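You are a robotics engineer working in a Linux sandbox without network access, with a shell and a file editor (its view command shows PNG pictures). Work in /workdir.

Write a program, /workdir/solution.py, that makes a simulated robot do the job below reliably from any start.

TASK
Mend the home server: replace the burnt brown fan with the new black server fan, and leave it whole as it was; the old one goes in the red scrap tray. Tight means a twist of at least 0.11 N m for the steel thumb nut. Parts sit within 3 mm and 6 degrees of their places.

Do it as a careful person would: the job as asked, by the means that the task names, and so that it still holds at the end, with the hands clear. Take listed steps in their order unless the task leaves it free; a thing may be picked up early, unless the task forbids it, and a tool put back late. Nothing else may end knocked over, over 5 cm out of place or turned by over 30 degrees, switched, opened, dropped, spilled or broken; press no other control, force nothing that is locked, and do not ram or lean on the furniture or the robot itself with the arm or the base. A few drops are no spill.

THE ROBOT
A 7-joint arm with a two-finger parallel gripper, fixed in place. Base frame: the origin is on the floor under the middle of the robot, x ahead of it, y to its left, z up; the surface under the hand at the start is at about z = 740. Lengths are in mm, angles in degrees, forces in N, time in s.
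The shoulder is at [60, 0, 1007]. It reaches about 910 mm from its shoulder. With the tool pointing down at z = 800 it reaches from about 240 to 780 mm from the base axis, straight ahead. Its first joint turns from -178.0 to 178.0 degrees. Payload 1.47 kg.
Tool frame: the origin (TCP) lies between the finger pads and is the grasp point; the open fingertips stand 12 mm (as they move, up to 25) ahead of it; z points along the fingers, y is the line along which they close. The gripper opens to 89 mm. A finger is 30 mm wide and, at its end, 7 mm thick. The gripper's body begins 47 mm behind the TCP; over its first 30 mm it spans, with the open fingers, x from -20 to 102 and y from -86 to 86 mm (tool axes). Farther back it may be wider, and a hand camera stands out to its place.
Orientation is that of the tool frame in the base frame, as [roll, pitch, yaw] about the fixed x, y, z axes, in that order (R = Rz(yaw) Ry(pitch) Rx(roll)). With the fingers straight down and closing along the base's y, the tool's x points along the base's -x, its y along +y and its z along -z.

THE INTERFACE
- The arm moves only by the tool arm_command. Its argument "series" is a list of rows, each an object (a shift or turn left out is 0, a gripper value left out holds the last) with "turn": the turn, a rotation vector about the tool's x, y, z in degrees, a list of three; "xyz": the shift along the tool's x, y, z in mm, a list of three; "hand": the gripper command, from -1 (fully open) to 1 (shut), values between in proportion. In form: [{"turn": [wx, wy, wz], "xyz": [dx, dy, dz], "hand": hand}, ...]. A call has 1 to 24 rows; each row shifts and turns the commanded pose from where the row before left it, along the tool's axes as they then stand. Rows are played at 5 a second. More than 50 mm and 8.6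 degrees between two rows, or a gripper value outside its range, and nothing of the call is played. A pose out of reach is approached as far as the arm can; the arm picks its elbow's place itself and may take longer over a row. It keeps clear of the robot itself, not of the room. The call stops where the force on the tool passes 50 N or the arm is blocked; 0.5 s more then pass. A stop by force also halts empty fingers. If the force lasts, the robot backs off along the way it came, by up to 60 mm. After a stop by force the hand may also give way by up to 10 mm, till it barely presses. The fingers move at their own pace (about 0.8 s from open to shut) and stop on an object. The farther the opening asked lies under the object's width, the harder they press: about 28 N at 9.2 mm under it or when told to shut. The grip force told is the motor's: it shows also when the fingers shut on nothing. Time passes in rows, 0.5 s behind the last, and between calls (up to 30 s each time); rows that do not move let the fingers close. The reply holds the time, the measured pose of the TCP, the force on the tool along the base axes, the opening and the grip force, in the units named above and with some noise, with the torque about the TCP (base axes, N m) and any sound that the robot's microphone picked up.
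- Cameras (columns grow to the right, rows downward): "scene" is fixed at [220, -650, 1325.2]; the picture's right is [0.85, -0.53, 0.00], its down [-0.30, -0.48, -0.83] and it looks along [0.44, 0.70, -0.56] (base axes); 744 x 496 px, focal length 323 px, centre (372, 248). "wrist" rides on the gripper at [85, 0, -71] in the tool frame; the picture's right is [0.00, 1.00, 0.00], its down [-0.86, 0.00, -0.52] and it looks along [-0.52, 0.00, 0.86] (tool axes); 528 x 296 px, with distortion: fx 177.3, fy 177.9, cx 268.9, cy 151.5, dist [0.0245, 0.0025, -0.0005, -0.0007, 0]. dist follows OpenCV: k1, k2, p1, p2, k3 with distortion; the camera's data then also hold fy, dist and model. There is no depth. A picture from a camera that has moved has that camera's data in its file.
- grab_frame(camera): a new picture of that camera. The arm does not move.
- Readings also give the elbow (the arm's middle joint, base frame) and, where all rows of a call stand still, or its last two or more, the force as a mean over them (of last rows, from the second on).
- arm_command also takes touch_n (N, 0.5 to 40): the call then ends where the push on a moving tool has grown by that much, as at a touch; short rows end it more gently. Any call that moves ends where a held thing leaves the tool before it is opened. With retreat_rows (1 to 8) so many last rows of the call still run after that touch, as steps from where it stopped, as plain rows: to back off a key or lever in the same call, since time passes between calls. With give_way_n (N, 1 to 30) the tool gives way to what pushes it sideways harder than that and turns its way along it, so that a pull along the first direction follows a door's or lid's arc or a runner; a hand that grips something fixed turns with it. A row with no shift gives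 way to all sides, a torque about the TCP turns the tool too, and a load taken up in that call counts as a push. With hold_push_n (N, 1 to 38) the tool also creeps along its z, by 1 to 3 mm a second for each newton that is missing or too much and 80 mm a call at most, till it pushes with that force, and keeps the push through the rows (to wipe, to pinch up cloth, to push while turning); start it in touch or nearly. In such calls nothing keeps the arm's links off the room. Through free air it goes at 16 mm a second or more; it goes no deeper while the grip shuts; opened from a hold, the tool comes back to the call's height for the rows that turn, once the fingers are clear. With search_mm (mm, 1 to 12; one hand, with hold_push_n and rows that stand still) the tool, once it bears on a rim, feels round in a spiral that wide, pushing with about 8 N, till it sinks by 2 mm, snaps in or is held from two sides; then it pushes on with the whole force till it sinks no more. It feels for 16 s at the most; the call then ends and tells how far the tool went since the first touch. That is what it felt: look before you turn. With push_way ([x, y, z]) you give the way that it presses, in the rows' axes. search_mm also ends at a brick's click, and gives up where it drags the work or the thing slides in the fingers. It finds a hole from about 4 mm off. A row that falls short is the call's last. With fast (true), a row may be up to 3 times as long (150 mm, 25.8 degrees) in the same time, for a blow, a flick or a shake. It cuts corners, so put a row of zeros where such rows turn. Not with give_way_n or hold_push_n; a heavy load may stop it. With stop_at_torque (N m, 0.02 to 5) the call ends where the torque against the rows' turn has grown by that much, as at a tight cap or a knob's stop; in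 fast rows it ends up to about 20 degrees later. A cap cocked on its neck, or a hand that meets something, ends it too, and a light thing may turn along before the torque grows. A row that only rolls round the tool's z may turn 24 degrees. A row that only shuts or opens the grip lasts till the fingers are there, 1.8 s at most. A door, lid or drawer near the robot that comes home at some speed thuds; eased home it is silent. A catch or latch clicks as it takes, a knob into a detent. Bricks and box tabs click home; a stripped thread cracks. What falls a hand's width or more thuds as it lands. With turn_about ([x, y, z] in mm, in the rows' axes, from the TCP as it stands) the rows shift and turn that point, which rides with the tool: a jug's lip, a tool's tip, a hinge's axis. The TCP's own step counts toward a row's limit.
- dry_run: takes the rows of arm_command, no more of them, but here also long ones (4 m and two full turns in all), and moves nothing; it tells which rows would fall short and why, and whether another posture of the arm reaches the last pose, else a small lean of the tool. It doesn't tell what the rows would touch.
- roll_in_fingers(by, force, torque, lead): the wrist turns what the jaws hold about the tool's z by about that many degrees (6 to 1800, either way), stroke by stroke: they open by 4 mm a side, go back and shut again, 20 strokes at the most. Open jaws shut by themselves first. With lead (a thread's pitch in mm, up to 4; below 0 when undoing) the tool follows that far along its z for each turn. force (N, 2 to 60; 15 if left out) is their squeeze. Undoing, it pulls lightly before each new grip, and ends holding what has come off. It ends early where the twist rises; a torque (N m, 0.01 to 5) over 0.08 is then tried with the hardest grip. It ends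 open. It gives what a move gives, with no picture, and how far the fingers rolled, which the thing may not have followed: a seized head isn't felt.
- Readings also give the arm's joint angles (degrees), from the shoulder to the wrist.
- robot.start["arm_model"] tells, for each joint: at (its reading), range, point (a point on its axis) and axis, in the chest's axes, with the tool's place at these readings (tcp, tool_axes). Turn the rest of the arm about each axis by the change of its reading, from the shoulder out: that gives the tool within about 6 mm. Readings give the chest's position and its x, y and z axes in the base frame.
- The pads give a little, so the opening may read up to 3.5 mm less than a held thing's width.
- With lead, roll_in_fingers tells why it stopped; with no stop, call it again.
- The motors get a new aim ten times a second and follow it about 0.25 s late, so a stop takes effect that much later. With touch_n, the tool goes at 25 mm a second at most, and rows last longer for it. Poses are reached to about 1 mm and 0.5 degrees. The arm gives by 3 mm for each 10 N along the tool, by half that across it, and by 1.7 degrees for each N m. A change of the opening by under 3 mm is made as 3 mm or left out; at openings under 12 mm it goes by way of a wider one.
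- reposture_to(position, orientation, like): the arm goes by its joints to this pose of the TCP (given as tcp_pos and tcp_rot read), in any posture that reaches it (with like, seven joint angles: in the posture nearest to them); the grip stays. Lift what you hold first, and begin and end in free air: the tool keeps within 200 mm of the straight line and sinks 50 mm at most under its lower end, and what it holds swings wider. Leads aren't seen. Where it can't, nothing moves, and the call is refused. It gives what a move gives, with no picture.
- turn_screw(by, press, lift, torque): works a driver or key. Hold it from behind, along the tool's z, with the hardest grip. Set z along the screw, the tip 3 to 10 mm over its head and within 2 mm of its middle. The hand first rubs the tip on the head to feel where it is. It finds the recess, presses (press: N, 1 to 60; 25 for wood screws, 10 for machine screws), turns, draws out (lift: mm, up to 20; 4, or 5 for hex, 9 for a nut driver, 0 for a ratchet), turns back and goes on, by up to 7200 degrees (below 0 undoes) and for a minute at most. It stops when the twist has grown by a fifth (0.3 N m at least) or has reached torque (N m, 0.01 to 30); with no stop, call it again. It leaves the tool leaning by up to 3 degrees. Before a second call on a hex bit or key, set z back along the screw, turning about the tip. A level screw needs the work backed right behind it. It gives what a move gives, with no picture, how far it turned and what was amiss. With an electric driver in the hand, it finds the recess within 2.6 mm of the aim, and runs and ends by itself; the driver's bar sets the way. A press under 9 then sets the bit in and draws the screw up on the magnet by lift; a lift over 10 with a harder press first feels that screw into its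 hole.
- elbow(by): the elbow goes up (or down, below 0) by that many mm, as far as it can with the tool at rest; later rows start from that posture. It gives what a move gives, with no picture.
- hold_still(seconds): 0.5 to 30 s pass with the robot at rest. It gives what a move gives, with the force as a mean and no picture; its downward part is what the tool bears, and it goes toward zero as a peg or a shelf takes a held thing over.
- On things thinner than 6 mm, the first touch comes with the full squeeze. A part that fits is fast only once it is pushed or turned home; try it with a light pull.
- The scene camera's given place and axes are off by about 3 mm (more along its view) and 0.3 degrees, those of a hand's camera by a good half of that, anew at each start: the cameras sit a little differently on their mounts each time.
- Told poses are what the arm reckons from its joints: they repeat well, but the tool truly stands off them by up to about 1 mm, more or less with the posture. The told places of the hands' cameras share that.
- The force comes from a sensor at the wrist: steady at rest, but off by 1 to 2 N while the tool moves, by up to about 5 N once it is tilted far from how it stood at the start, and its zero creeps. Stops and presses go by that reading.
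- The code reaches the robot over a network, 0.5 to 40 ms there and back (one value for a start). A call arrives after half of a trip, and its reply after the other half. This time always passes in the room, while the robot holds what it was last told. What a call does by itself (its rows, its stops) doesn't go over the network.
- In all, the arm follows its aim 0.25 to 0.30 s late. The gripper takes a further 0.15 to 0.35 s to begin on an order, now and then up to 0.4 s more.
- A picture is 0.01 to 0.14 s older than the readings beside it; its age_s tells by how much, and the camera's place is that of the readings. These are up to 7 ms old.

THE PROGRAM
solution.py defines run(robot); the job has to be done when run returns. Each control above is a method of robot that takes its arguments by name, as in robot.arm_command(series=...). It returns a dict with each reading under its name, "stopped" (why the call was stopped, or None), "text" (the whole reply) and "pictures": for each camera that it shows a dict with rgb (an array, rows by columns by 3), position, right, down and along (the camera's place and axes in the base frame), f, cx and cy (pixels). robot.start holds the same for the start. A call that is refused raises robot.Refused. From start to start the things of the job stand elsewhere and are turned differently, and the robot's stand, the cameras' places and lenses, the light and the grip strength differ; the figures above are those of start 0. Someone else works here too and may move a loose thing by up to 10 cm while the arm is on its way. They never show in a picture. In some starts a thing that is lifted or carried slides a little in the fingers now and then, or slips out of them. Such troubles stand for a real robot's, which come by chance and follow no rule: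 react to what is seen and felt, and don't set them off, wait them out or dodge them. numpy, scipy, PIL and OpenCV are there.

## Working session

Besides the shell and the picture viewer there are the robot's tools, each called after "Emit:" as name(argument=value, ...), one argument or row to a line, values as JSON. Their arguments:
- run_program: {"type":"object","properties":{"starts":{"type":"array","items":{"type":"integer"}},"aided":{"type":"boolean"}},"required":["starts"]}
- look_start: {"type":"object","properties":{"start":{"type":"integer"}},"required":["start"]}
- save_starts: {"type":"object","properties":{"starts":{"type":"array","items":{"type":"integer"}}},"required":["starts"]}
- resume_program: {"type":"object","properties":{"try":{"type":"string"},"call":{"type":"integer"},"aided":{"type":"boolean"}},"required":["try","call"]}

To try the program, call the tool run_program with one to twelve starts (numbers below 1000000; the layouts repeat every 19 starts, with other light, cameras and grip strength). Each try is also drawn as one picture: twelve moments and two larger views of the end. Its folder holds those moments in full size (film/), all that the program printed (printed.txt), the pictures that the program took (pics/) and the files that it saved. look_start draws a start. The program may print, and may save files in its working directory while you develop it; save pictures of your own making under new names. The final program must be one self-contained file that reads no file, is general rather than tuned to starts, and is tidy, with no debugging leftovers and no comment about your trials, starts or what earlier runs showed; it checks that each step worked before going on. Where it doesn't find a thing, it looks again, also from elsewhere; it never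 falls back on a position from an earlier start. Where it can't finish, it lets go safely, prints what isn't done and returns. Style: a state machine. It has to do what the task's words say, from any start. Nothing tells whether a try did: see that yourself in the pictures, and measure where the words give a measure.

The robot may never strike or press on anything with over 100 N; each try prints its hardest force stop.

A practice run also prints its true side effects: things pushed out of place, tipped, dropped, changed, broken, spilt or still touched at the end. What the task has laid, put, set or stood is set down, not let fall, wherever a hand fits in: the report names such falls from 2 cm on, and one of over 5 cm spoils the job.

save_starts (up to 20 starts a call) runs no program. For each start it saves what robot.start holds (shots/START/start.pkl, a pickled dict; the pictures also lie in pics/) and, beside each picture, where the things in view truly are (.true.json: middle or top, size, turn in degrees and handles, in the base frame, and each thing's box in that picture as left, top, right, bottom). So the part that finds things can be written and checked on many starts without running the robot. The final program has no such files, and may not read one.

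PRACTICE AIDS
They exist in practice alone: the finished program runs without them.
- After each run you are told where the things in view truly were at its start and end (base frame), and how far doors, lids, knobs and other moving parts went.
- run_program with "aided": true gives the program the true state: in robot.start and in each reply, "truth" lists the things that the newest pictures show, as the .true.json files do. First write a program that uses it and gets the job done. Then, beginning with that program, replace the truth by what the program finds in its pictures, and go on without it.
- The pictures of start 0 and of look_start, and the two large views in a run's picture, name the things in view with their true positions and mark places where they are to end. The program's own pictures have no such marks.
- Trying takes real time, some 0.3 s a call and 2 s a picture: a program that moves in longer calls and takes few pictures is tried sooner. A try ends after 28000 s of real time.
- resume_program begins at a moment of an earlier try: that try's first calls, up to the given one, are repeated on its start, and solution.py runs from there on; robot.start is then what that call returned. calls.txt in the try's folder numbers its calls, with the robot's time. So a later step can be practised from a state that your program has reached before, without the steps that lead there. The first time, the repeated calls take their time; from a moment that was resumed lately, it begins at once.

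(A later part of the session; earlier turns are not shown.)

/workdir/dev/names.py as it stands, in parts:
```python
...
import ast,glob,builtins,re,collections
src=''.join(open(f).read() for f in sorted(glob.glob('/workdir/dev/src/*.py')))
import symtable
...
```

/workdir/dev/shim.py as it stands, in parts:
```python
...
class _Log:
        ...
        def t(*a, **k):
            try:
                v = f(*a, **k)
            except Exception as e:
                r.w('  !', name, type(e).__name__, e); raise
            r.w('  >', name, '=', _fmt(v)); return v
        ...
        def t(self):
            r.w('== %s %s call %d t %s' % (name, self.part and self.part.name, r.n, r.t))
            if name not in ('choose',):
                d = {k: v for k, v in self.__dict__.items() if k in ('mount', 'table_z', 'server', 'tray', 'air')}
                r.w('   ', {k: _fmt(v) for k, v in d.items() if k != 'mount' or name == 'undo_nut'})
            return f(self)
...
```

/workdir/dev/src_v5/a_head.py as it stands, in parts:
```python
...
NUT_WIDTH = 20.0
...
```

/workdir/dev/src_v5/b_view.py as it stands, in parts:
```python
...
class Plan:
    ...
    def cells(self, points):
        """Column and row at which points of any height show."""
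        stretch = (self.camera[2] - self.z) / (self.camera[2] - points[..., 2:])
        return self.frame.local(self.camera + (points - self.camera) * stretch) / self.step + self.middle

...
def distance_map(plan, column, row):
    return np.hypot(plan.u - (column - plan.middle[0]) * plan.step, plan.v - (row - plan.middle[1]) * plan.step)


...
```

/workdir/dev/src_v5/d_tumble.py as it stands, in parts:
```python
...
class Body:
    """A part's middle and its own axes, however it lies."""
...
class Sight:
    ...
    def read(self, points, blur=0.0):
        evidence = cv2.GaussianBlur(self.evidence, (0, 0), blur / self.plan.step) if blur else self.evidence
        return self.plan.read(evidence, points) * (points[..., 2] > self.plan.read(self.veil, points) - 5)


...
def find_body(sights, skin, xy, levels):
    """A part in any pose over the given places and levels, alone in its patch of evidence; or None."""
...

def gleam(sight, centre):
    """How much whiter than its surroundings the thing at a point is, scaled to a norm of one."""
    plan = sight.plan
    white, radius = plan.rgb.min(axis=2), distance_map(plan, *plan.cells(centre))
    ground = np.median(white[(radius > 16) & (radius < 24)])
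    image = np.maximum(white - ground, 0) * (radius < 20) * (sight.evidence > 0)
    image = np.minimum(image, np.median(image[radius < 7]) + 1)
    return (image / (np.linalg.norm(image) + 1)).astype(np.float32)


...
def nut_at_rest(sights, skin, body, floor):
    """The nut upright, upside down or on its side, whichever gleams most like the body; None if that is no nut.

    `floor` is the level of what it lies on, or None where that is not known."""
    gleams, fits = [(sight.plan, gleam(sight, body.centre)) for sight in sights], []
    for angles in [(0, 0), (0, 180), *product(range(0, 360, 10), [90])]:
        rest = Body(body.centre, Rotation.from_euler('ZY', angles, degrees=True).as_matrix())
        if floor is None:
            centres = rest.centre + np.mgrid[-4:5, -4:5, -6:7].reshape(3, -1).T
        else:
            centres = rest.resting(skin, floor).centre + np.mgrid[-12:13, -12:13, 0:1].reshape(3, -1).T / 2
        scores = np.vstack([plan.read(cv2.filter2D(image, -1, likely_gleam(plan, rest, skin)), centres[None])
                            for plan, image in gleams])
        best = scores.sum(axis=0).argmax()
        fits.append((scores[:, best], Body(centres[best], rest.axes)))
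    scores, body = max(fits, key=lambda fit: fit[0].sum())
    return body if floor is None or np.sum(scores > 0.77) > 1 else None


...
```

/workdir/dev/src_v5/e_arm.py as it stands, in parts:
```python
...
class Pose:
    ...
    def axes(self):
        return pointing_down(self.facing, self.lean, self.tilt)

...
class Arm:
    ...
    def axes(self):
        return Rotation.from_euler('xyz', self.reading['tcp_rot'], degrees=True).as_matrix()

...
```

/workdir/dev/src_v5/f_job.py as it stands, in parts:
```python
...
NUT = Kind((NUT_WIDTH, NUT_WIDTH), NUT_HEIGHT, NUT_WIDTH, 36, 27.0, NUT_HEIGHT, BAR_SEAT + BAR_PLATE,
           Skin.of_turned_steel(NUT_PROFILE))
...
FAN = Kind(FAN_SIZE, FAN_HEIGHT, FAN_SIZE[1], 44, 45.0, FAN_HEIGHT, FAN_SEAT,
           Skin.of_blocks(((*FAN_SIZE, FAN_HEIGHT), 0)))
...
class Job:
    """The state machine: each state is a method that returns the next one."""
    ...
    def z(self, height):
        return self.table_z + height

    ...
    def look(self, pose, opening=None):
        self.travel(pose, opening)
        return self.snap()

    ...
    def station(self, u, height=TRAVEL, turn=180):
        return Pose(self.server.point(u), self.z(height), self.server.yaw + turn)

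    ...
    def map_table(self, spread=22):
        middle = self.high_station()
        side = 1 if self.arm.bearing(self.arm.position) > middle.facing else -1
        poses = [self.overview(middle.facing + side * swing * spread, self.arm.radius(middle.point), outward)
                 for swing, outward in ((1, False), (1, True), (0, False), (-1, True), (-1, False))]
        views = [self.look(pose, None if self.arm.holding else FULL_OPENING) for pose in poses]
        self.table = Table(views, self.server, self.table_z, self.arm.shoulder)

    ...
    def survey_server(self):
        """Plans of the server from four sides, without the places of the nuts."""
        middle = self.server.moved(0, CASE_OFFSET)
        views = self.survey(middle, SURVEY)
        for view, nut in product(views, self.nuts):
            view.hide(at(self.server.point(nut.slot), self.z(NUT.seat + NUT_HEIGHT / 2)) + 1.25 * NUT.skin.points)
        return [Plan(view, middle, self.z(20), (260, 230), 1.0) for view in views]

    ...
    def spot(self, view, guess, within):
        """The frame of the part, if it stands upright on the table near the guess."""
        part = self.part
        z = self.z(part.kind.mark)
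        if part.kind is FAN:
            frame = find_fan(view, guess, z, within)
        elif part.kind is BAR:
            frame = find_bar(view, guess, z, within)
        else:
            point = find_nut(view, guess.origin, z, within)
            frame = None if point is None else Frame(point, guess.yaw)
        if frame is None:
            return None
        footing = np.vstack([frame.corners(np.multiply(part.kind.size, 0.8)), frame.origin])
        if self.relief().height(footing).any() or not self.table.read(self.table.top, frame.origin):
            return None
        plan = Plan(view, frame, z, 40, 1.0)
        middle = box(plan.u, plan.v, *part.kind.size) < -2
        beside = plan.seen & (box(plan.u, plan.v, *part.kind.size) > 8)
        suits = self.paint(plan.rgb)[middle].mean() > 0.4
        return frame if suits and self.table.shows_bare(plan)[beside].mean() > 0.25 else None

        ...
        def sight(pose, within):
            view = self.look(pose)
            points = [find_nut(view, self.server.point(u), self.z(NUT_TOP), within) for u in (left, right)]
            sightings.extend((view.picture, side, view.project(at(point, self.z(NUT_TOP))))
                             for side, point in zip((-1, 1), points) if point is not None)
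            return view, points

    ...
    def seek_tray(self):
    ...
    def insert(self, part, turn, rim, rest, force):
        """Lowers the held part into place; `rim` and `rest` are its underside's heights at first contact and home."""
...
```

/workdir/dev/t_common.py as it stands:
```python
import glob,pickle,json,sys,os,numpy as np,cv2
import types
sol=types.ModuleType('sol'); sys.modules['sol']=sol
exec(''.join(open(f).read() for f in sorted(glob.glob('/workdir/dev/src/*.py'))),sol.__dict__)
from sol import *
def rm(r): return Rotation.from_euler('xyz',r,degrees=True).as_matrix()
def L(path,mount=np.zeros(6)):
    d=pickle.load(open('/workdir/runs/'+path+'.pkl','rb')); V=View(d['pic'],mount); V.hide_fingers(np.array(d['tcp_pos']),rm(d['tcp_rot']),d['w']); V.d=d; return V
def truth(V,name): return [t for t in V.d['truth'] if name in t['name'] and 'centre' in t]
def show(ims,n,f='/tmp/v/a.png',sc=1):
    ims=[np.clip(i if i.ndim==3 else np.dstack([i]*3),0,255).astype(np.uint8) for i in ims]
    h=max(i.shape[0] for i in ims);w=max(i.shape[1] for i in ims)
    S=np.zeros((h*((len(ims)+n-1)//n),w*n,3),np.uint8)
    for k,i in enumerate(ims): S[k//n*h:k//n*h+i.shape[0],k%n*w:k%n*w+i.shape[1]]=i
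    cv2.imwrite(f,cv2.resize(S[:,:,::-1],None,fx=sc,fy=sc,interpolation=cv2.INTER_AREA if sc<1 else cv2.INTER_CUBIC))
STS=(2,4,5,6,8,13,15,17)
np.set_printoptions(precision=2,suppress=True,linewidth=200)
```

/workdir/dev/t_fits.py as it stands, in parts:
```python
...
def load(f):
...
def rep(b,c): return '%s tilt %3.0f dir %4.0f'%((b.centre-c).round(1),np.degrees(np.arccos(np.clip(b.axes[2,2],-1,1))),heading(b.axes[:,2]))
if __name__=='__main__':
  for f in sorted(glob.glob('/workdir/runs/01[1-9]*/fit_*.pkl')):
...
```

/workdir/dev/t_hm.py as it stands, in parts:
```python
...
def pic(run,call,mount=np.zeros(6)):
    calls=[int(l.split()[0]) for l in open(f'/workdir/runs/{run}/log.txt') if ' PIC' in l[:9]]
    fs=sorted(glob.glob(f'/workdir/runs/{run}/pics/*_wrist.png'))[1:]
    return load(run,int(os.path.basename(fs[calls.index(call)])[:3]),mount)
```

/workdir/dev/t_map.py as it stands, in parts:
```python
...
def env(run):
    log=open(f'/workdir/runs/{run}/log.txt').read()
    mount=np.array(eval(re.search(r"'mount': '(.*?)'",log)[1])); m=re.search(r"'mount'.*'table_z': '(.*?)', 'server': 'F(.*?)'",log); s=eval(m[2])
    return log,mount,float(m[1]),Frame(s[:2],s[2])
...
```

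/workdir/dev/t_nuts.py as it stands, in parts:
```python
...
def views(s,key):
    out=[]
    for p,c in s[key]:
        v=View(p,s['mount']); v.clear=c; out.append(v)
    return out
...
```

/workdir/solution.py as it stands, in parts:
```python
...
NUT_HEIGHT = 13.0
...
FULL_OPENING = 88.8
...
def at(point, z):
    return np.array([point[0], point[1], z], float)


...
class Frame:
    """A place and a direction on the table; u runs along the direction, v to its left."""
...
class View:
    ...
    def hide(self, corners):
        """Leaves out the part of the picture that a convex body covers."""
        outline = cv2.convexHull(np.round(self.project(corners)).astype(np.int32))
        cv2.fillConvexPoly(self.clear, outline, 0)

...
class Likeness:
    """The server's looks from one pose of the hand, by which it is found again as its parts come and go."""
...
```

```bash
cd /workdir && grep -E "INJECT|clear_parking" runs/035_start129/log.txt | cut -c1-150; awk '/^== fetch left nut/{f=1} f' runs/035_start129/log.txt | grep -E "^== |find_body|thumb nut|PRINT|lower_round|set_down|spot = F" | sed -E 's/(black server|burnt brown|blue) fan[^;]*;?//g; s/ x\[[^]]*\]//; s/red scrap[^;]*;?//; s/open home[^;]*;?//' | cut -c1-190 | head -70
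```

```text
  > clear_parking = P(483.1,469.1,766.0,f139.7,l0,t0)
  > clear_parking = P(717.1,181.1,765.9,f123.5,l0,t0)
  > clear_parking = P(420.1,370.1,766.6,f118.7,l0,t0)
INJECT burnt fan [490. 458. 860.] tilt 23
INJECT new fan [613. 282. 860.] tilt 24
== fetch left nut call 328 t 570.7
== search_nearby left nut call 330 t 572.7
  > find_body = B(518.2,452.5,745.3 tilt2 z[0.03, -0.01, 1.0]) [0.5533208162566922] true [([520.0, 451.0, 746.0], -45.0, 0), ([718.0, 180.0, 746.0], -27.0, 0)]
  > find_body nut_at_rest = None
== search_server left nut call 339 t 584.6
  > find_body = B(711.1,193.0,756.6 tilt121 z[0.81, -0.28, -0.51]) [0.5134261102819774] true [([520.0, 451.0, 746.0], -45.0, 0), ([718.0, 180.0, 746.0], -27.0, 0)]
  > find_body nut_at_rest = B(717.1,187.0,749.9 tilt90 z[-0.17, -0.98, 0.0])
  > find_body = None None true [([520.0, 451.0, 746.0], -45.0, 0), ([718.0, 180.0, 746.0], -27.0, 0)]
== shift left nut call 360 t 621.2
  > lower_round P(716.9,188.0,771.6,f90.0,l45,t0) 37.0
PRINT shift: the fingers did not close on the left nut
== recover left nut call 363 t 631.0
== search_nearby left nut call 364 t 634.1
366 PIC steel thumb nut [719, 175, 746] y-28.0 t0
368 PIC steel thumb nut [520, 451, 746] y-45.0 t0
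  > find_body = None None true [([520.0, 451.0, 746.0], -45.0, 0), ([719.0, 175.0, 746.0], -28.0, 0)]
== search_server left nut call 372 t 643.4
  > find_body = B(518.7,452.6,749.5 tilt151 z[-0.26, 0.41, -0.87]) [0.2511597615465222] true [([520.0, 451.0, 746.0], -45.0, 0), ([719.0, 175.0, 746.0], -28.0, 0)]
  > find_body nut_at_rest = None
== search_table left nut call 385 t 664.4
== search_map left nut call 397 t 684.4
  > find_body = None None true [([520.0, 451.0, 746.0], -45.0, 0), ([719.0, 175.0, 746.0], -28.0, 0)]
  > find_body = B(518.8,452.2,747.2 tilt6 z[-0.04, 0.1, 0.99]) [0.5246848166687034] true [([520.0, 451.0, 746.0], -45.0, 0), ([719.0, 175.0, 746.0], -28.0, 0)]
  > find_body nut_at_rest = None
  > find_body = B(517.9,455.2,743.6 tilt18 z[0.1, -0.29, 0.95]) [0.5696803339230474] true [([520.0, 451.0, 746.0], -45.0, 0), ([719.0, 175.0, 746.0], -28.0, 0)]
  > find_body nut_at_rest = None
  > find_body = B(517.5,455.2,742.8 tilt21 z[0.12, -0.34, 0.93]) [0.5504638922568542] true [([520.0, 451.0, 746.0], -45.0, 0), ([719.0, 175.0, 746.0], -28.0, 0)]
  > find_body nut_at_rest = None
PRINT search_map: the left nut is not to be seen within reach
== recover left nut call 431 t 738.8
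== search_nearby left nut call 431 t 738.8
  > find_body = None None true [([520.0, 451.0, 746.0], -45.0, 0), ([719.0, 175.0, 746.0], -28.0, 0)]
== search_server left nut call 439 t 753.0
  > find_body = B(516.0,453.2,748.1 tilt143 z[-0.38, 0.47, -0.79]) [0.2579506790324355] true [([520.0, 451.0, 746.0], -45.0, 0), ([719.0, 175.0, 746.0], -28.0, 0)]
  > find_body nut_at_rest = None
== search_table left nut call 452 t 773.9
== search_map left nut call 464 t 795.5
  > find_body = None None true [([520.0, 451.0, 746.0], -45.0, 0), ([719.0, 175.0, 746.0], -28.0, 0)]
  > find_body = B(519.2,453.6,744.6 tilt8 z[-0.07, -0.12, 0.99]) [0.5120980242006566] true [([520.0, 451.0, 746.0], -45.0, 0), ([719.0, 175.0, 746.0], -28.0, 0)]
  > find_body nut_at_rest = None
  > find_body = B(518.8,451.7,750.3 tilt167 z[0.14, -0.18, -0.97]) [0.5188740923801244] true [([520.0, 451.0, 746.0], -45.0, 0), ([719.0, 175.0, 746.0], -28.0, 0)]
  > find_body nut_at_rest = None
  > find_body = None None true [([520.0, 451.0, 746.0], -45.0, 0), ([719.0, 175.0, 746.0], -28.0, 0)]
PRINT search_map: the left nut is not to be seen within reach
== recover left nut call 497 t 849.8
== search_nearby left nut call 497 t 849.8
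  > find_body = None None true [([520.0, 451.0, 746.0], -45.0, 0), ([719.0, 175.0, 746.0], -28.0, 0)]
== search_server left nut call 505 t 862.3
  > find_body = B(517.6,452.4,745.2 tilt147 z[-0.26, 0.47, -0.84]) [0.25818661619124084] true [([520.0, 451.0, 746.0], -45.0, 0), ([719.0, 175.0, 746.0], -28.0, 0)]
  > find_body nut_at_rest = None
== search_table left nut call 519 t 884.5
== search_map left nut call 531 t 903.8
  > find_body = B(517.8,454.1,744.4 tilt10 z[0.06, -0.17, 0.98]) [0.5586156145708152] true [([520.0, 451.0, 746.0], -45.0, 0), ([719.0, 175.0, 746.0], -28.0, 0)]
  > find_body nut_at_rest = None
  > find_body = B(1002.8,344.9,734.3 tilt99 z[-0.57, -0.81, -0.16]) [0.40075338896786444] true [([520.0, 451.0, 746.0], -45.0, 0), ([719.0, 175.0, 746.0], -28.0, 0)]
  > find_body nut_at_rest = None
  > find_body = None None true [([520.0, 451.0, 746.0], -45.0, 0), ([719.0, 175.0, 746.0], -28.0, 0)]
  > find_body = B(517.8,453.7,746.1 tilt163 z[-0.12, 0.26, -0.96]) [0.558035586060316] true [([520.0, 451.0, 746.0], -45.0, 0), ([719.0, 175.0, 746.0], -28.0, 0)]
  > find_body nut_at_rest = None
PRINT search_map: the left nut is not to be seen within reach
== recover left nut call 565 t 957.0
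== search_nearby left nut call 565 t 957.0
  > find_body = None None true [([520.0, 451.0, 746.0], -45.0, 0), ([719.0, 175.0, 746.0], -28.0, 0)]
== search_server left nut call 573 t 971.9
  > find_body = B(518.6,451.3,750.0 tilt161 z[-0.21, 0.24, -0.95]) [0.2590628962873766] true [([520.0, 451.0, 746.0], -45.0, 0), ([719.0, 175.0, 746.0], -28.0, 0)]
  > find_body nut_at_rest = None
== search_table left nut call 585 t 989.0
== search_map left nut call 597 t 1009.3
  > find_body = None None true [([520.0, 451.0, 746.0], -45.0, 0), ([719.0, 175.0, 746.0], -28.0, 0)]
  > find_body = B(518.5,453.4,744.7 tilt8 z[-0.05, -0.12, 0.99]) [0.5401902257551018] true [([520.0, 451.0, 746.0], -45.0, 0), ([719.0, 175.0, 746.0], -28.0, 0)]
```

```bash
cd /workdir && sed -n '/^== recover left nut call 706/,/^== tighten/p' runs/035_start129/log.txt | grep -E "^== |find_body|thumb nut|PRINT|lower_round|set_down|spot = F" | sed -E 's/(black server|burnt brown|blue) fan[^;]*;?//g; s/ x\[[^]]*\]//; s/red scrap[^;]*;?//; s/open home[^;]*;?//; s/true.*//' | cut -c1-150 | tail -24; sed -n '/^== fetch left nut call 328/,/^331/p' runs/035_start129/log.txt | cut -c1-160; ls runs/035_start129/fit_*.png | tr '\n' ' '; cat > /tmp/r3.py <<'EOF'
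import sys; sys.path.insert(0,'/workdir/dev')
from t_map import *
run='035_start129'; log,m,z,srv=env(run)
pics=[int(x) for x in re.findall(r'^(\d+) PIC',log,re.M) if 329<=int(x)<=339]
ims=[pic(run,p,m).rgb for p in pics]+[cv2.imread(f'/workdir/runs/{run}/fit_339.png')[:,:528,::-1]]
show(ims,3)
EOF
python /tmp/r3.py
```

```text
  > find_body nut_at_rest = None
== shift left nut call 737 t 1240.5
  > lower_round P(515.5,462.0,767.9,f110.0,l0,t0) 37.0
  > set_down P(374.9,415.2,770.3,f125.0,l64,t0)
== search_nearby left nut call 747 t 1269.9
749 PIC steel thumb nut [371, 423, 749] y35.0 t90 ; steel thumb nut [719, 175, 746] y-28.0 t0
  > find_body = B(370.5,422.7,749.9 tilt176 z[0.03, -0.06, -1.0]) [0.795754775825513] 
  > find_body nut_at_rest = B(370.0,423.2,749.9 tilt90 z[0.5, -0.87, 0.0])
== shift left nut call 755 t 1279.8
  > lower_round P(375.0,414.6,767.9,f300.0,l0,t0) 35.9
  > set_down P(383.9,406.2,764.9,f315.0,l64,t0)
== search_nearby left nut call 765 t 1309.6
767 PIC steel thumb nut [391, 399, 746] y-23.0 t0
  > find_body = B(390.2,398.9,744.1 tilt3 z[-0.03, 0.04, 1.0]) [0.9997315729689703] 
  > find_body nut_at_rest = B(390.2,399.4,746.4 tilt0 z[0.0, 0.0, 1.0])
  > spot = F(389.5,399.4,0.00)
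== fetch left nut call 773 t 1319.9
  > spot = F(390.0,399.5,0.00)
  > spot = F(390.2,399.8,0.00)
  > lower_round P(390.2,399.8,766.9,f150.4,l0,t0) 36
781 PIC steel thumb nut [392, 400, 747] y-22.0 t0 ; steel thumb nut [719, 175, 746] y-28.0 t0
== fit_nut left nut call 782 t 1332.8
784 PIC steel thumb nut [555, 409, 839] y-54.0 t0
== tighten_nut left nut call 788 t 1343.3
== fetch left nut call 328 t 570.7
    {'table_z': '739.90', 'server': 'F(597.0,331.0,-61.37)', 'tray': 'F(415.2,548.4,-43.59)', 'air': '0.00'}
  > grasp_for = P(483.1,469.1,766.9,f147.9,l0,t0)
329 arm_ 7  t 572.7 [482.9, 469.3, 859.8] [-179.9, 0.1, 147.9] F [-0.7, 0.4, 0.2] T -0.01 w 44.4 0.1 J [31, -22, 63, -87] e [-0.2, 0.2, -0.1] 
330 PIC blue fan bar [598, 330, 793] y-62.0 t0
  > find_nut = None
  > spot = None
  > find_nut = [518.89, 451.13]
  > spot = None
== search_nearby left nut call 330 t 572.7
    {'table_z': '739.90', 'server': 'F(597.0,331.0,-61.37)', 'tray': 'F(415.2,548.4,-43.59)', 'air': '0.00'}
331 arm_ 3  t 574.5 [420.4, 444.6, 859.6] [180.0, 0.2, 137.8] F [0.0, 0.4, 0.7] T 0.0 w 88.7 0.1 J [32, -19, 56, -75] e [-0.2, 0.0, -0.3] 
runs/035_start129/fit_214.png runs/035_start129/fit_279.png runs/035_start129/fit_339.png runs/035_start129/fit_352.png runs/035_start129/fit_360.png runs/035_start129/fit_372.png runs/035_start129/fit_385.png runs/035_start129/fit_405.png runs/035_start129/fit_414.png runs/035_start129/fit_422.png runs/035_start129/fit_431.png runs/035_start129/fit_439.png runs/035_start129/fit_452.png runs/035_start129/fit_472.png runs/035_start129/fit_480.png runs/035_start129/fit_489.png runs/035_start129/fit_497.png runs/035_start129/fit_505.png runs/035_start129/fit_519.png runs/035_start129/fit_540.png runs/035_start129/fit_548.png runs/035_start129/fit_556.png runs/035_start129/fit_565.png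 runs/035_start129/fit_573.png runs/035_start129/fit_585.png runs/035_start129/fit_605.png runs/035_start129/fit_613.png runs/035_start129/fit_622.png runs/035_start129/fit_631.png runs/035_start129/fit_639.png runs/035_start129/fit_652.png runs/035_start129/fit_672.png runs/035_start129/fit_680.png runs/035_start129/fit_689.png runs/035_start129/fit_697.png runs/035_start129/fit_706.png runs/035_start129/fit_715.png runs/035_start129/fit_727.png runs/035_start129/fit_737.png runs/035_start129/fit_755.png runs/035_start129/fit_773.png 
```

View /tmp/v/a.png

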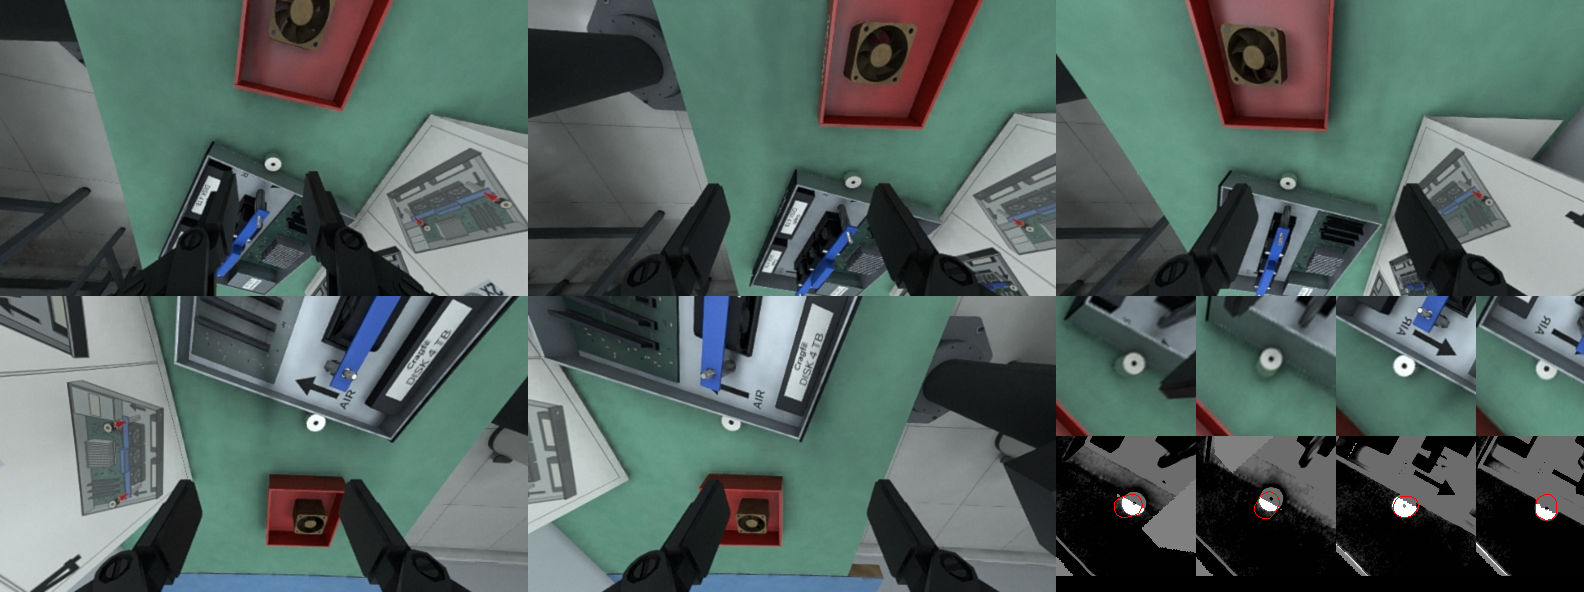

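```bash
cd /workdir/dev && cat t_fits3.py | head -40; ls ../runs/*/fit_*.pkl | wc -l
```

```text
import sys; sys.path.insert(0,'/workdir/dev')
from t_fits import *
def per_view(sights,skin,b):
    return [float(s.plan.read(cv2.filter2D(gleam(s,b.centre),-1,likely_gleam(s.plan,b,skin)),b.centre[None,None])[0,0]) for s in sights]
for f in sorted(glob.glob('/workdir/runs/01[1-9]*/fit_*.pkl')):
    d,S=load(f)
    if 'nut' not in d['part'] or not d['truth']: continue
    b=find_body(S,NUT.skin,d['xy'],d['levels'])
    if b is None: continue
    t=min(d['truth'],key=lambda t:np.linalg.norm(b.centre-t[0])); z=S[0].plan.z
    r=nut_at_rest(S,NUT.skin,b,z if z<750 else None)
    print(f[14:],'planz %.0f'%z,t[2],'fitz %.0f'%b.centre[2],'|',rep(r,t[0]),np.round(per_view(S,NUT.skin,r),2))
633
```

```bash
cd /workdir/dev && head -24 t_fits.py; cat > t_gleam.py <<'EOF'
import sys; sys.path.insert(0,'/workdir/dev')
from t_fits import *
from multiprocessing import Pool
old=sol.gleam
def new(sight, centre):
    plan = sight.plan
    white, radius = plan.rgb.min(axis=2), distance_map(plan, *plan.cells(centre))
    open_view = sight.veil < centre[2] + NUT_WIDTH / 2
    ground = np.median(white[(radius > 16) & (radius < 24)])
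    own = (sight.evidence > 0) | (sight.evidence > -0.3) & open_view & plan.seen & FLOOR[0]
    image = np.maximum(white - ground, 0) * (radius < 20) * own
    image = np.minimum(image, np.median(image[radius < 7]) + 1)
    return (image / (np.linalg.norm(image) + 1)).astype(np.float32)
FLOOR=[True]
def one(f):
    cv2.setNumThreads(1)
    d=pickle.load(open(f,'rb'))
    if 'nut' not in d['part'] or not d['truth']: return
    d,S=load(f)
    c=f.replace('fit_','body_')
    if not os.path.exists(c): 
        b=find_body(S,NUT.skin,d['xy'],d['levels']); pickle.dump(b and (b.centre,b.axes),open(c,'wb'))
    b=pickle.load(open(c,'rb'))
    if b is None: return
    b=Body(*b); t=min(d['truth'],key=lambda t:np.linalg.norm(b.centre-t[0])); z=S[0].plan.z; out=[]
    for sol.gleam in (old,new):
        r=nut_at_rest(S,NUT.skin,b,z if z<750 else None)
        out.append(r and (round(float(np.degrees(np.arccos(np.clip(r.axes[2,2],-1,1))))),round(float(np.linalg.norm(r.centre-t[0])))))
    return f[14:],'table' if z<750 else 'server',t[2],round(float(np.linalg.norm(b.centre-t[0]))),*out
if __name__=='__main__':
    fs=sorted(glob.glob('/workdir/runs/01[5-9]*/fit_*.pkl')+glob.glob('/workdir/runs/035*/fit_*.pkl'))
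    res=[r for r in Pool(2).map(one,fs,1) if r]
    print(len(res),'same',sum(r[-1]==r[-2] for r in res))
    for r in res:
        if r[-1]!=r[-2]: print(*r)
EOF
export OMP_NUM_THREADS=1 OPENBLAS_NUM_THREADS=1; time python t_gleam.py
```

```text
"""all saved nut fits on the open table, with and without the rest-height prior"""
import sys; sys.path.insert(0,'/workdir/dev')
from t_common import *
def load(f):
    d=pickle.load(open(f,'rb')); best=None
    for order in (1,-1):
        S=[]
        for (p,c),x in zip(d['views'][::order],d['sights']):
            v=View(p,d['mount']); v.clear=c; P=Plan(v,Frame(x['origin'],x['yaw']),x['z'],x['middle'],1.0); z=np.zeros(P.grey.shape); s=Sight(P,z,z,x['veil'].astype(np.float32)); s.evidence=x['evidence'].astype(np.float32); S.append(s)
        bad=sum(((s.evidence!=0)&~s.plan.seen).sum() for s in S)
        if best is None or bad<best[0]: best=(bad,S)
    return d,best[1]
def rep(b,c): return '%s tilt %3.0f dir %4.0f'%((b.centre-c).round(1),np.degrees(np.arccos(np.clip(b.axes[2,2],-1,1))),heading(b.axes[:,2]))
if __name__=='__main__':
  for f in sorted(glob.glob('/workdir/runs/01[1-9]*/fit_*.pkl')):
    d,S=load(f)
    if 'nut' not in d['part'] or not d['truth']: continue
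    b=find_body(S,NUT.skin,d['xy'],d['levels'])
    if b is None: continue
    t=min(d['truth'],key=lambda t:np.linalg.norm(b.centre-t[0]))
    print(f[14:],'planz %.0f'%S[0].plan.z,'off %.0f'%distance(b.centre,S[0].plan.frame.origin),t[0],t[2],'|',rep(nut_at_rest(S,NUT.skin,b),t[0]))
Still running in the background as job /tmp/bash_jobs.1000/9466e9afc686 (pid 8556).
```

```bash
tail -n +22 /tmp/bash_jobs.1000/9466e9afc686/stdout; cat /tmp/bash_jobs.1000/9466e9afc686/stderr
```

```text
135 same 88
015_start63/fit_636.pkl server 0 25 (0, 24) (0, 27)
016_start73/fit_230.pkl server 90 3 (90, 3) (90, 4)
016_start73/fit_251.pkl server 90 4 (90, 4) (90, 3)
016_start73/fit_380.pkl server 90 3 (90, 4) (90, 5)
016_start73/fit_450.pkl server 90 7 (90, 4) (90, 3)
016_start73/fit_520.pkl server 90 4 (90, 4) (90, 3)
016_start74/fit_174.pkl server 90 7 (90, 2) (0, 8)
016_start74/fit_206.pkl server 90 7 (90, 3) (0, 6)
016_start74/fit_227.pkl server 90 3 (90, 2) (0, 9)
016_start74/fit_248.pkl server 90 8 (90, 3) (0, 8)
016_start74/fit_269.pkl server 90 8 (90, 3) (0, 8)
016_start74/fit_290.pkl server 90 7 (90, 2) (0, 7)
016_start74/fit_339.pkl server 90 9 (90, 3) (0, 7)
016_start74/fit_360.pkl server 90 8 (90, 3) (0, 7)
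016_start74/fit_409.pkl server 90 6 (90, 3) (0, 7)
016_start74/fit_434.pkl server 90 4 (90, 2) (0, 9)
016_start74/fit_483.pkl server 90 6 (90, 2) (0, 6)
016_start74/fit_505.pkl server 90 6 (90, 4) (0, 10)
016_start76/fit_111.pkl server 0 14 (90, 8) (90, 14)
016_start77/fit_174.pkl server 90 1 (90, 2) (90, 1)
016_start77/fit_223.pkl server 90 1 (90, 2) (90, 1)
016_start77/fit_244.pkl server 90 1 (90, 3) (90, 2)
016_start77/fit_293.pkl server 90 1 (90, 2) (90, 1)
016_start77/fit_363.pkl server 90 2 (90, 2) (90, 1)
016_start77/fit_462.pkl server 90 1 (90, 2) (90, 1)
016_start77/fit_525.pkl server 90 1 (90, 1) (90, 2)
016_start79/fit_322.pkl table 180 7 (180, 2) (180, 1)
018_start103/fit_790.pkl server 0 122 (180, 124) (0, 124)
019_start110/fit_389.pkl table 64 3 (90, 6) (90, 4)
019_start110/fit_397.pkl table 64 9 None (90, 5)
035_start129/fit_339.pkl table 0 2 None (0, 2)
035_start129/fit_414.pkl table 0 2 None (0, 2)
035_start129/fit_422.pkl table 0 4 None (0, 2)
035_start129/fit_431.pkl table 0 6 None (0, 2)
035_start129/fit_489.pkl table 0 5 None (0, 1)
035_start129/fit_540.pkl table 0 4 None (0, 2)
035_start129/fit_565.pkl table 0 4 None (90, 5)
035_start129/fit_613.pkl table 0 3 None (90, 6)
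035_start129/fit_622.pkl table 0 4 None (0, 2)
035_start129/fit_631.pkl table 0 5 None (90, 6)
035_start129/fit_680.pkl table 0 3 None (0, 2)
035_start129/fit_689.pkl table 0 2 None (0, 2)
035_start129/fit_697.pkl table 0 5 (0, 3) (180, 1)
035_start129/fit_706.pkl table 0 3 None (0, 2)
035_start129/fit_715.pkl table 0 5 None (0, 2)
035_start129/fit_737.pkl table 0 4 None (90, 6)
035_start129/fit_755.pkl table 90 1 (90, 1) (90, 2)

real	10m23.612s
user	19m39.573s
sys	0m28.755s
```

```bash
cd /workdir && python - <<'EOF'
def sub(f,a,b):
    f='dev/src/'+f; s=open(f).read(); assert s.count(a)==1,(f,a); open(f,'w').write(s.replace(a,b))
sub('d_tumble.py','def gleam(sight, centre):','def gleam(sight, centre, on_table):')
sub('d_tumble.py','''    image = np.maximum(white - ground, 0) * (radius < 20) * (sight.evidence > 0)
''','''    before_wall = on_table & plan.seen & (sight.evidence > -0.3) & (sight.veil < centre[2] + NUT_WIDTH / 2)
    image = np.maximum(white - ground, 0) * (radius < 20) * ((sight.evidence > 0) | before_wall)
''')
sub('d_tumble.py','gleam(sight, body.centre)) for','gleam(sight, body.centre, floor is not None)) for')
sub('f_job.py','np.multiply(part.kind.size, 0.8))','np.multiply(part.kind.size, 0.8) - 6)')
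sub('f_job.py','''        """Plans of the server from four sides, without the places of the nuts."""''','''        """Plans of the server from four sides, without the nuts' places on the studs and on the table."""''')
sub('f_job.py','''        for view, nut in product(views, self.nuts):
            view.hide(at(self.server.point(nut.slot), self.z(NUT.seat + NUT_HEIGHT / 2)) + 1.25 * NUT.skin.points)
''','''        places = [(self.server.point(nut.slot), NUT.seat) for nut in self.nuts]
        places += [(nut.frame.origin, 0) for nut in self.nuts if nut.place == 'table']
        for view, (point, level) in product(views, places):
            view.hide(at(point, self.z(level + NUT_HEIGHT / 2)) + 1.25 * NUT.skin.points)
''')
EOF
sed -i "s/^_DROP = .*/_DROP = {'*': 0.0}; _SEED = 0/" dev/shim.py; python dev/names.py; sh dev/build.sh
cat > dev/x_wall.py <<'EOF'

def _experiment(r, rng):
    def find_server(j):
        j.mount = np.array(MOUNT); j.table_z = 739.9; j.server = Frame((597, 331), -61.37)
        for u, turn in ((0, 0), (0, 180), (90, 180), (-90, 180)):
            j.stations[u, turn] = Likeness(j.look(j.station(u, turn=turn), FULL_OPENING), j.server, j.z(30))
        j.map_table(); j.stations['high'] = Likeness(j.table.views[2], j.server, j.z(30)); j.tray = j.seek_tray()
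        j.old_fan.place, j.old_fan.frame, j.new_fan.place = 'tray', j.tray, 'server'
        for n, p in zip(j.nuts, ((483.1, 469.1), (717.1, 181.1))):
            n.place, n.frame, n.tight = 'table', Frame(p, 140), False
        j.surveys[NUT] = j.surveys[FAN] = j.survey_server()
        return j.choose
    Job.find_server = find_server
EOF
(cat dev/x_wall.py; echo "MOUNT = $(grep -o "'mount': '[^']*'" runs/035_start129/log.txt | head -1 | cut -d"'" -f4)") >> solution.py; tail -1 solution.py
```

```text
unused: []
self attrs missing: set()
long lines: 0
2172 ../solution.py
MOUNT = [-0.01, -0.11, 0.07, -0.35, -1.26, 3.81]
```

Emit:
resume_program(
  try="035_start129",
  call=328,
  aided=true,
)

```text
start 129: the program crashed; ended at 571 s after 0 calls; force stops 0; side effects: none; picture: runs/036_start129/film.png
truly, at the start (base frame, mm): open home server middle [616.0, 340.0, 770.0], turned -61.0 degrees; black server fan middle [573.0, 376.0, 765.0], turned -61.0 degrees; black server fan middle [798.0, 228.0, 760.0], turned 36.0 degrees; black server fan middle [623.0, 285.0, 765.0], turned -61.0 degrees; blue fan bar middle [598.0, 330.0, 793.0], turned -61.0 degrees; steel thumb nut middle [555.0, 409.0, 794.0], turned -61.0 degrees; steel thumb nut middle [641.0, 251.0, 794.0], turned -61.0 degrees; burnt brown fan middle [598.0, 330.0, 765.0], turned -61.0 degrees; red scrap tray top [416.0, 548.0, 744.0], turned -45.0 degrees
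truly, at the end (base frame, mm): open home server middle [616.0, 340.0, 770.0], turned -61.0 degrees; black server fan middle [573.0, 376.0, 765.0], turned -62.0 degrees; black server fan middle [598.0, 331.0, 765.0], turned -61.0 degrees; black server fan middle [623.0, 284.0, 765.0], turned -61.0 degrees; blue fan bar middle [598.0, 330.0, 793.0], turned -62.0 degrees; steel thumb nut middle [520.0, 451.0, 746.0], turned -45.0 degrees; burnt brown fan middle [409.0, 541.0, 758.0], turned 45.0 degrees; red scrap tray top [416.0, 548.0, 744.0], turned -45.0 degrees; server leaflet middle [759.0, 525.0, 883.0], turned -45.0 degrees; red scrap tray middle [416.0, 548.0, 754.0], turned -45.0 degrees
Traceback (most recent call last):
  File "solution.py", line 2132, in run
    rng = np.random.default_rng(int(np.asarray(robot.start['pictures']['wrist']['rgb']).sum()) + _SEED)
                                               ~~~~~~~~~~~~~~~~~~~~~~~^^^^^^^^^
KeyError: 'wrist'
```

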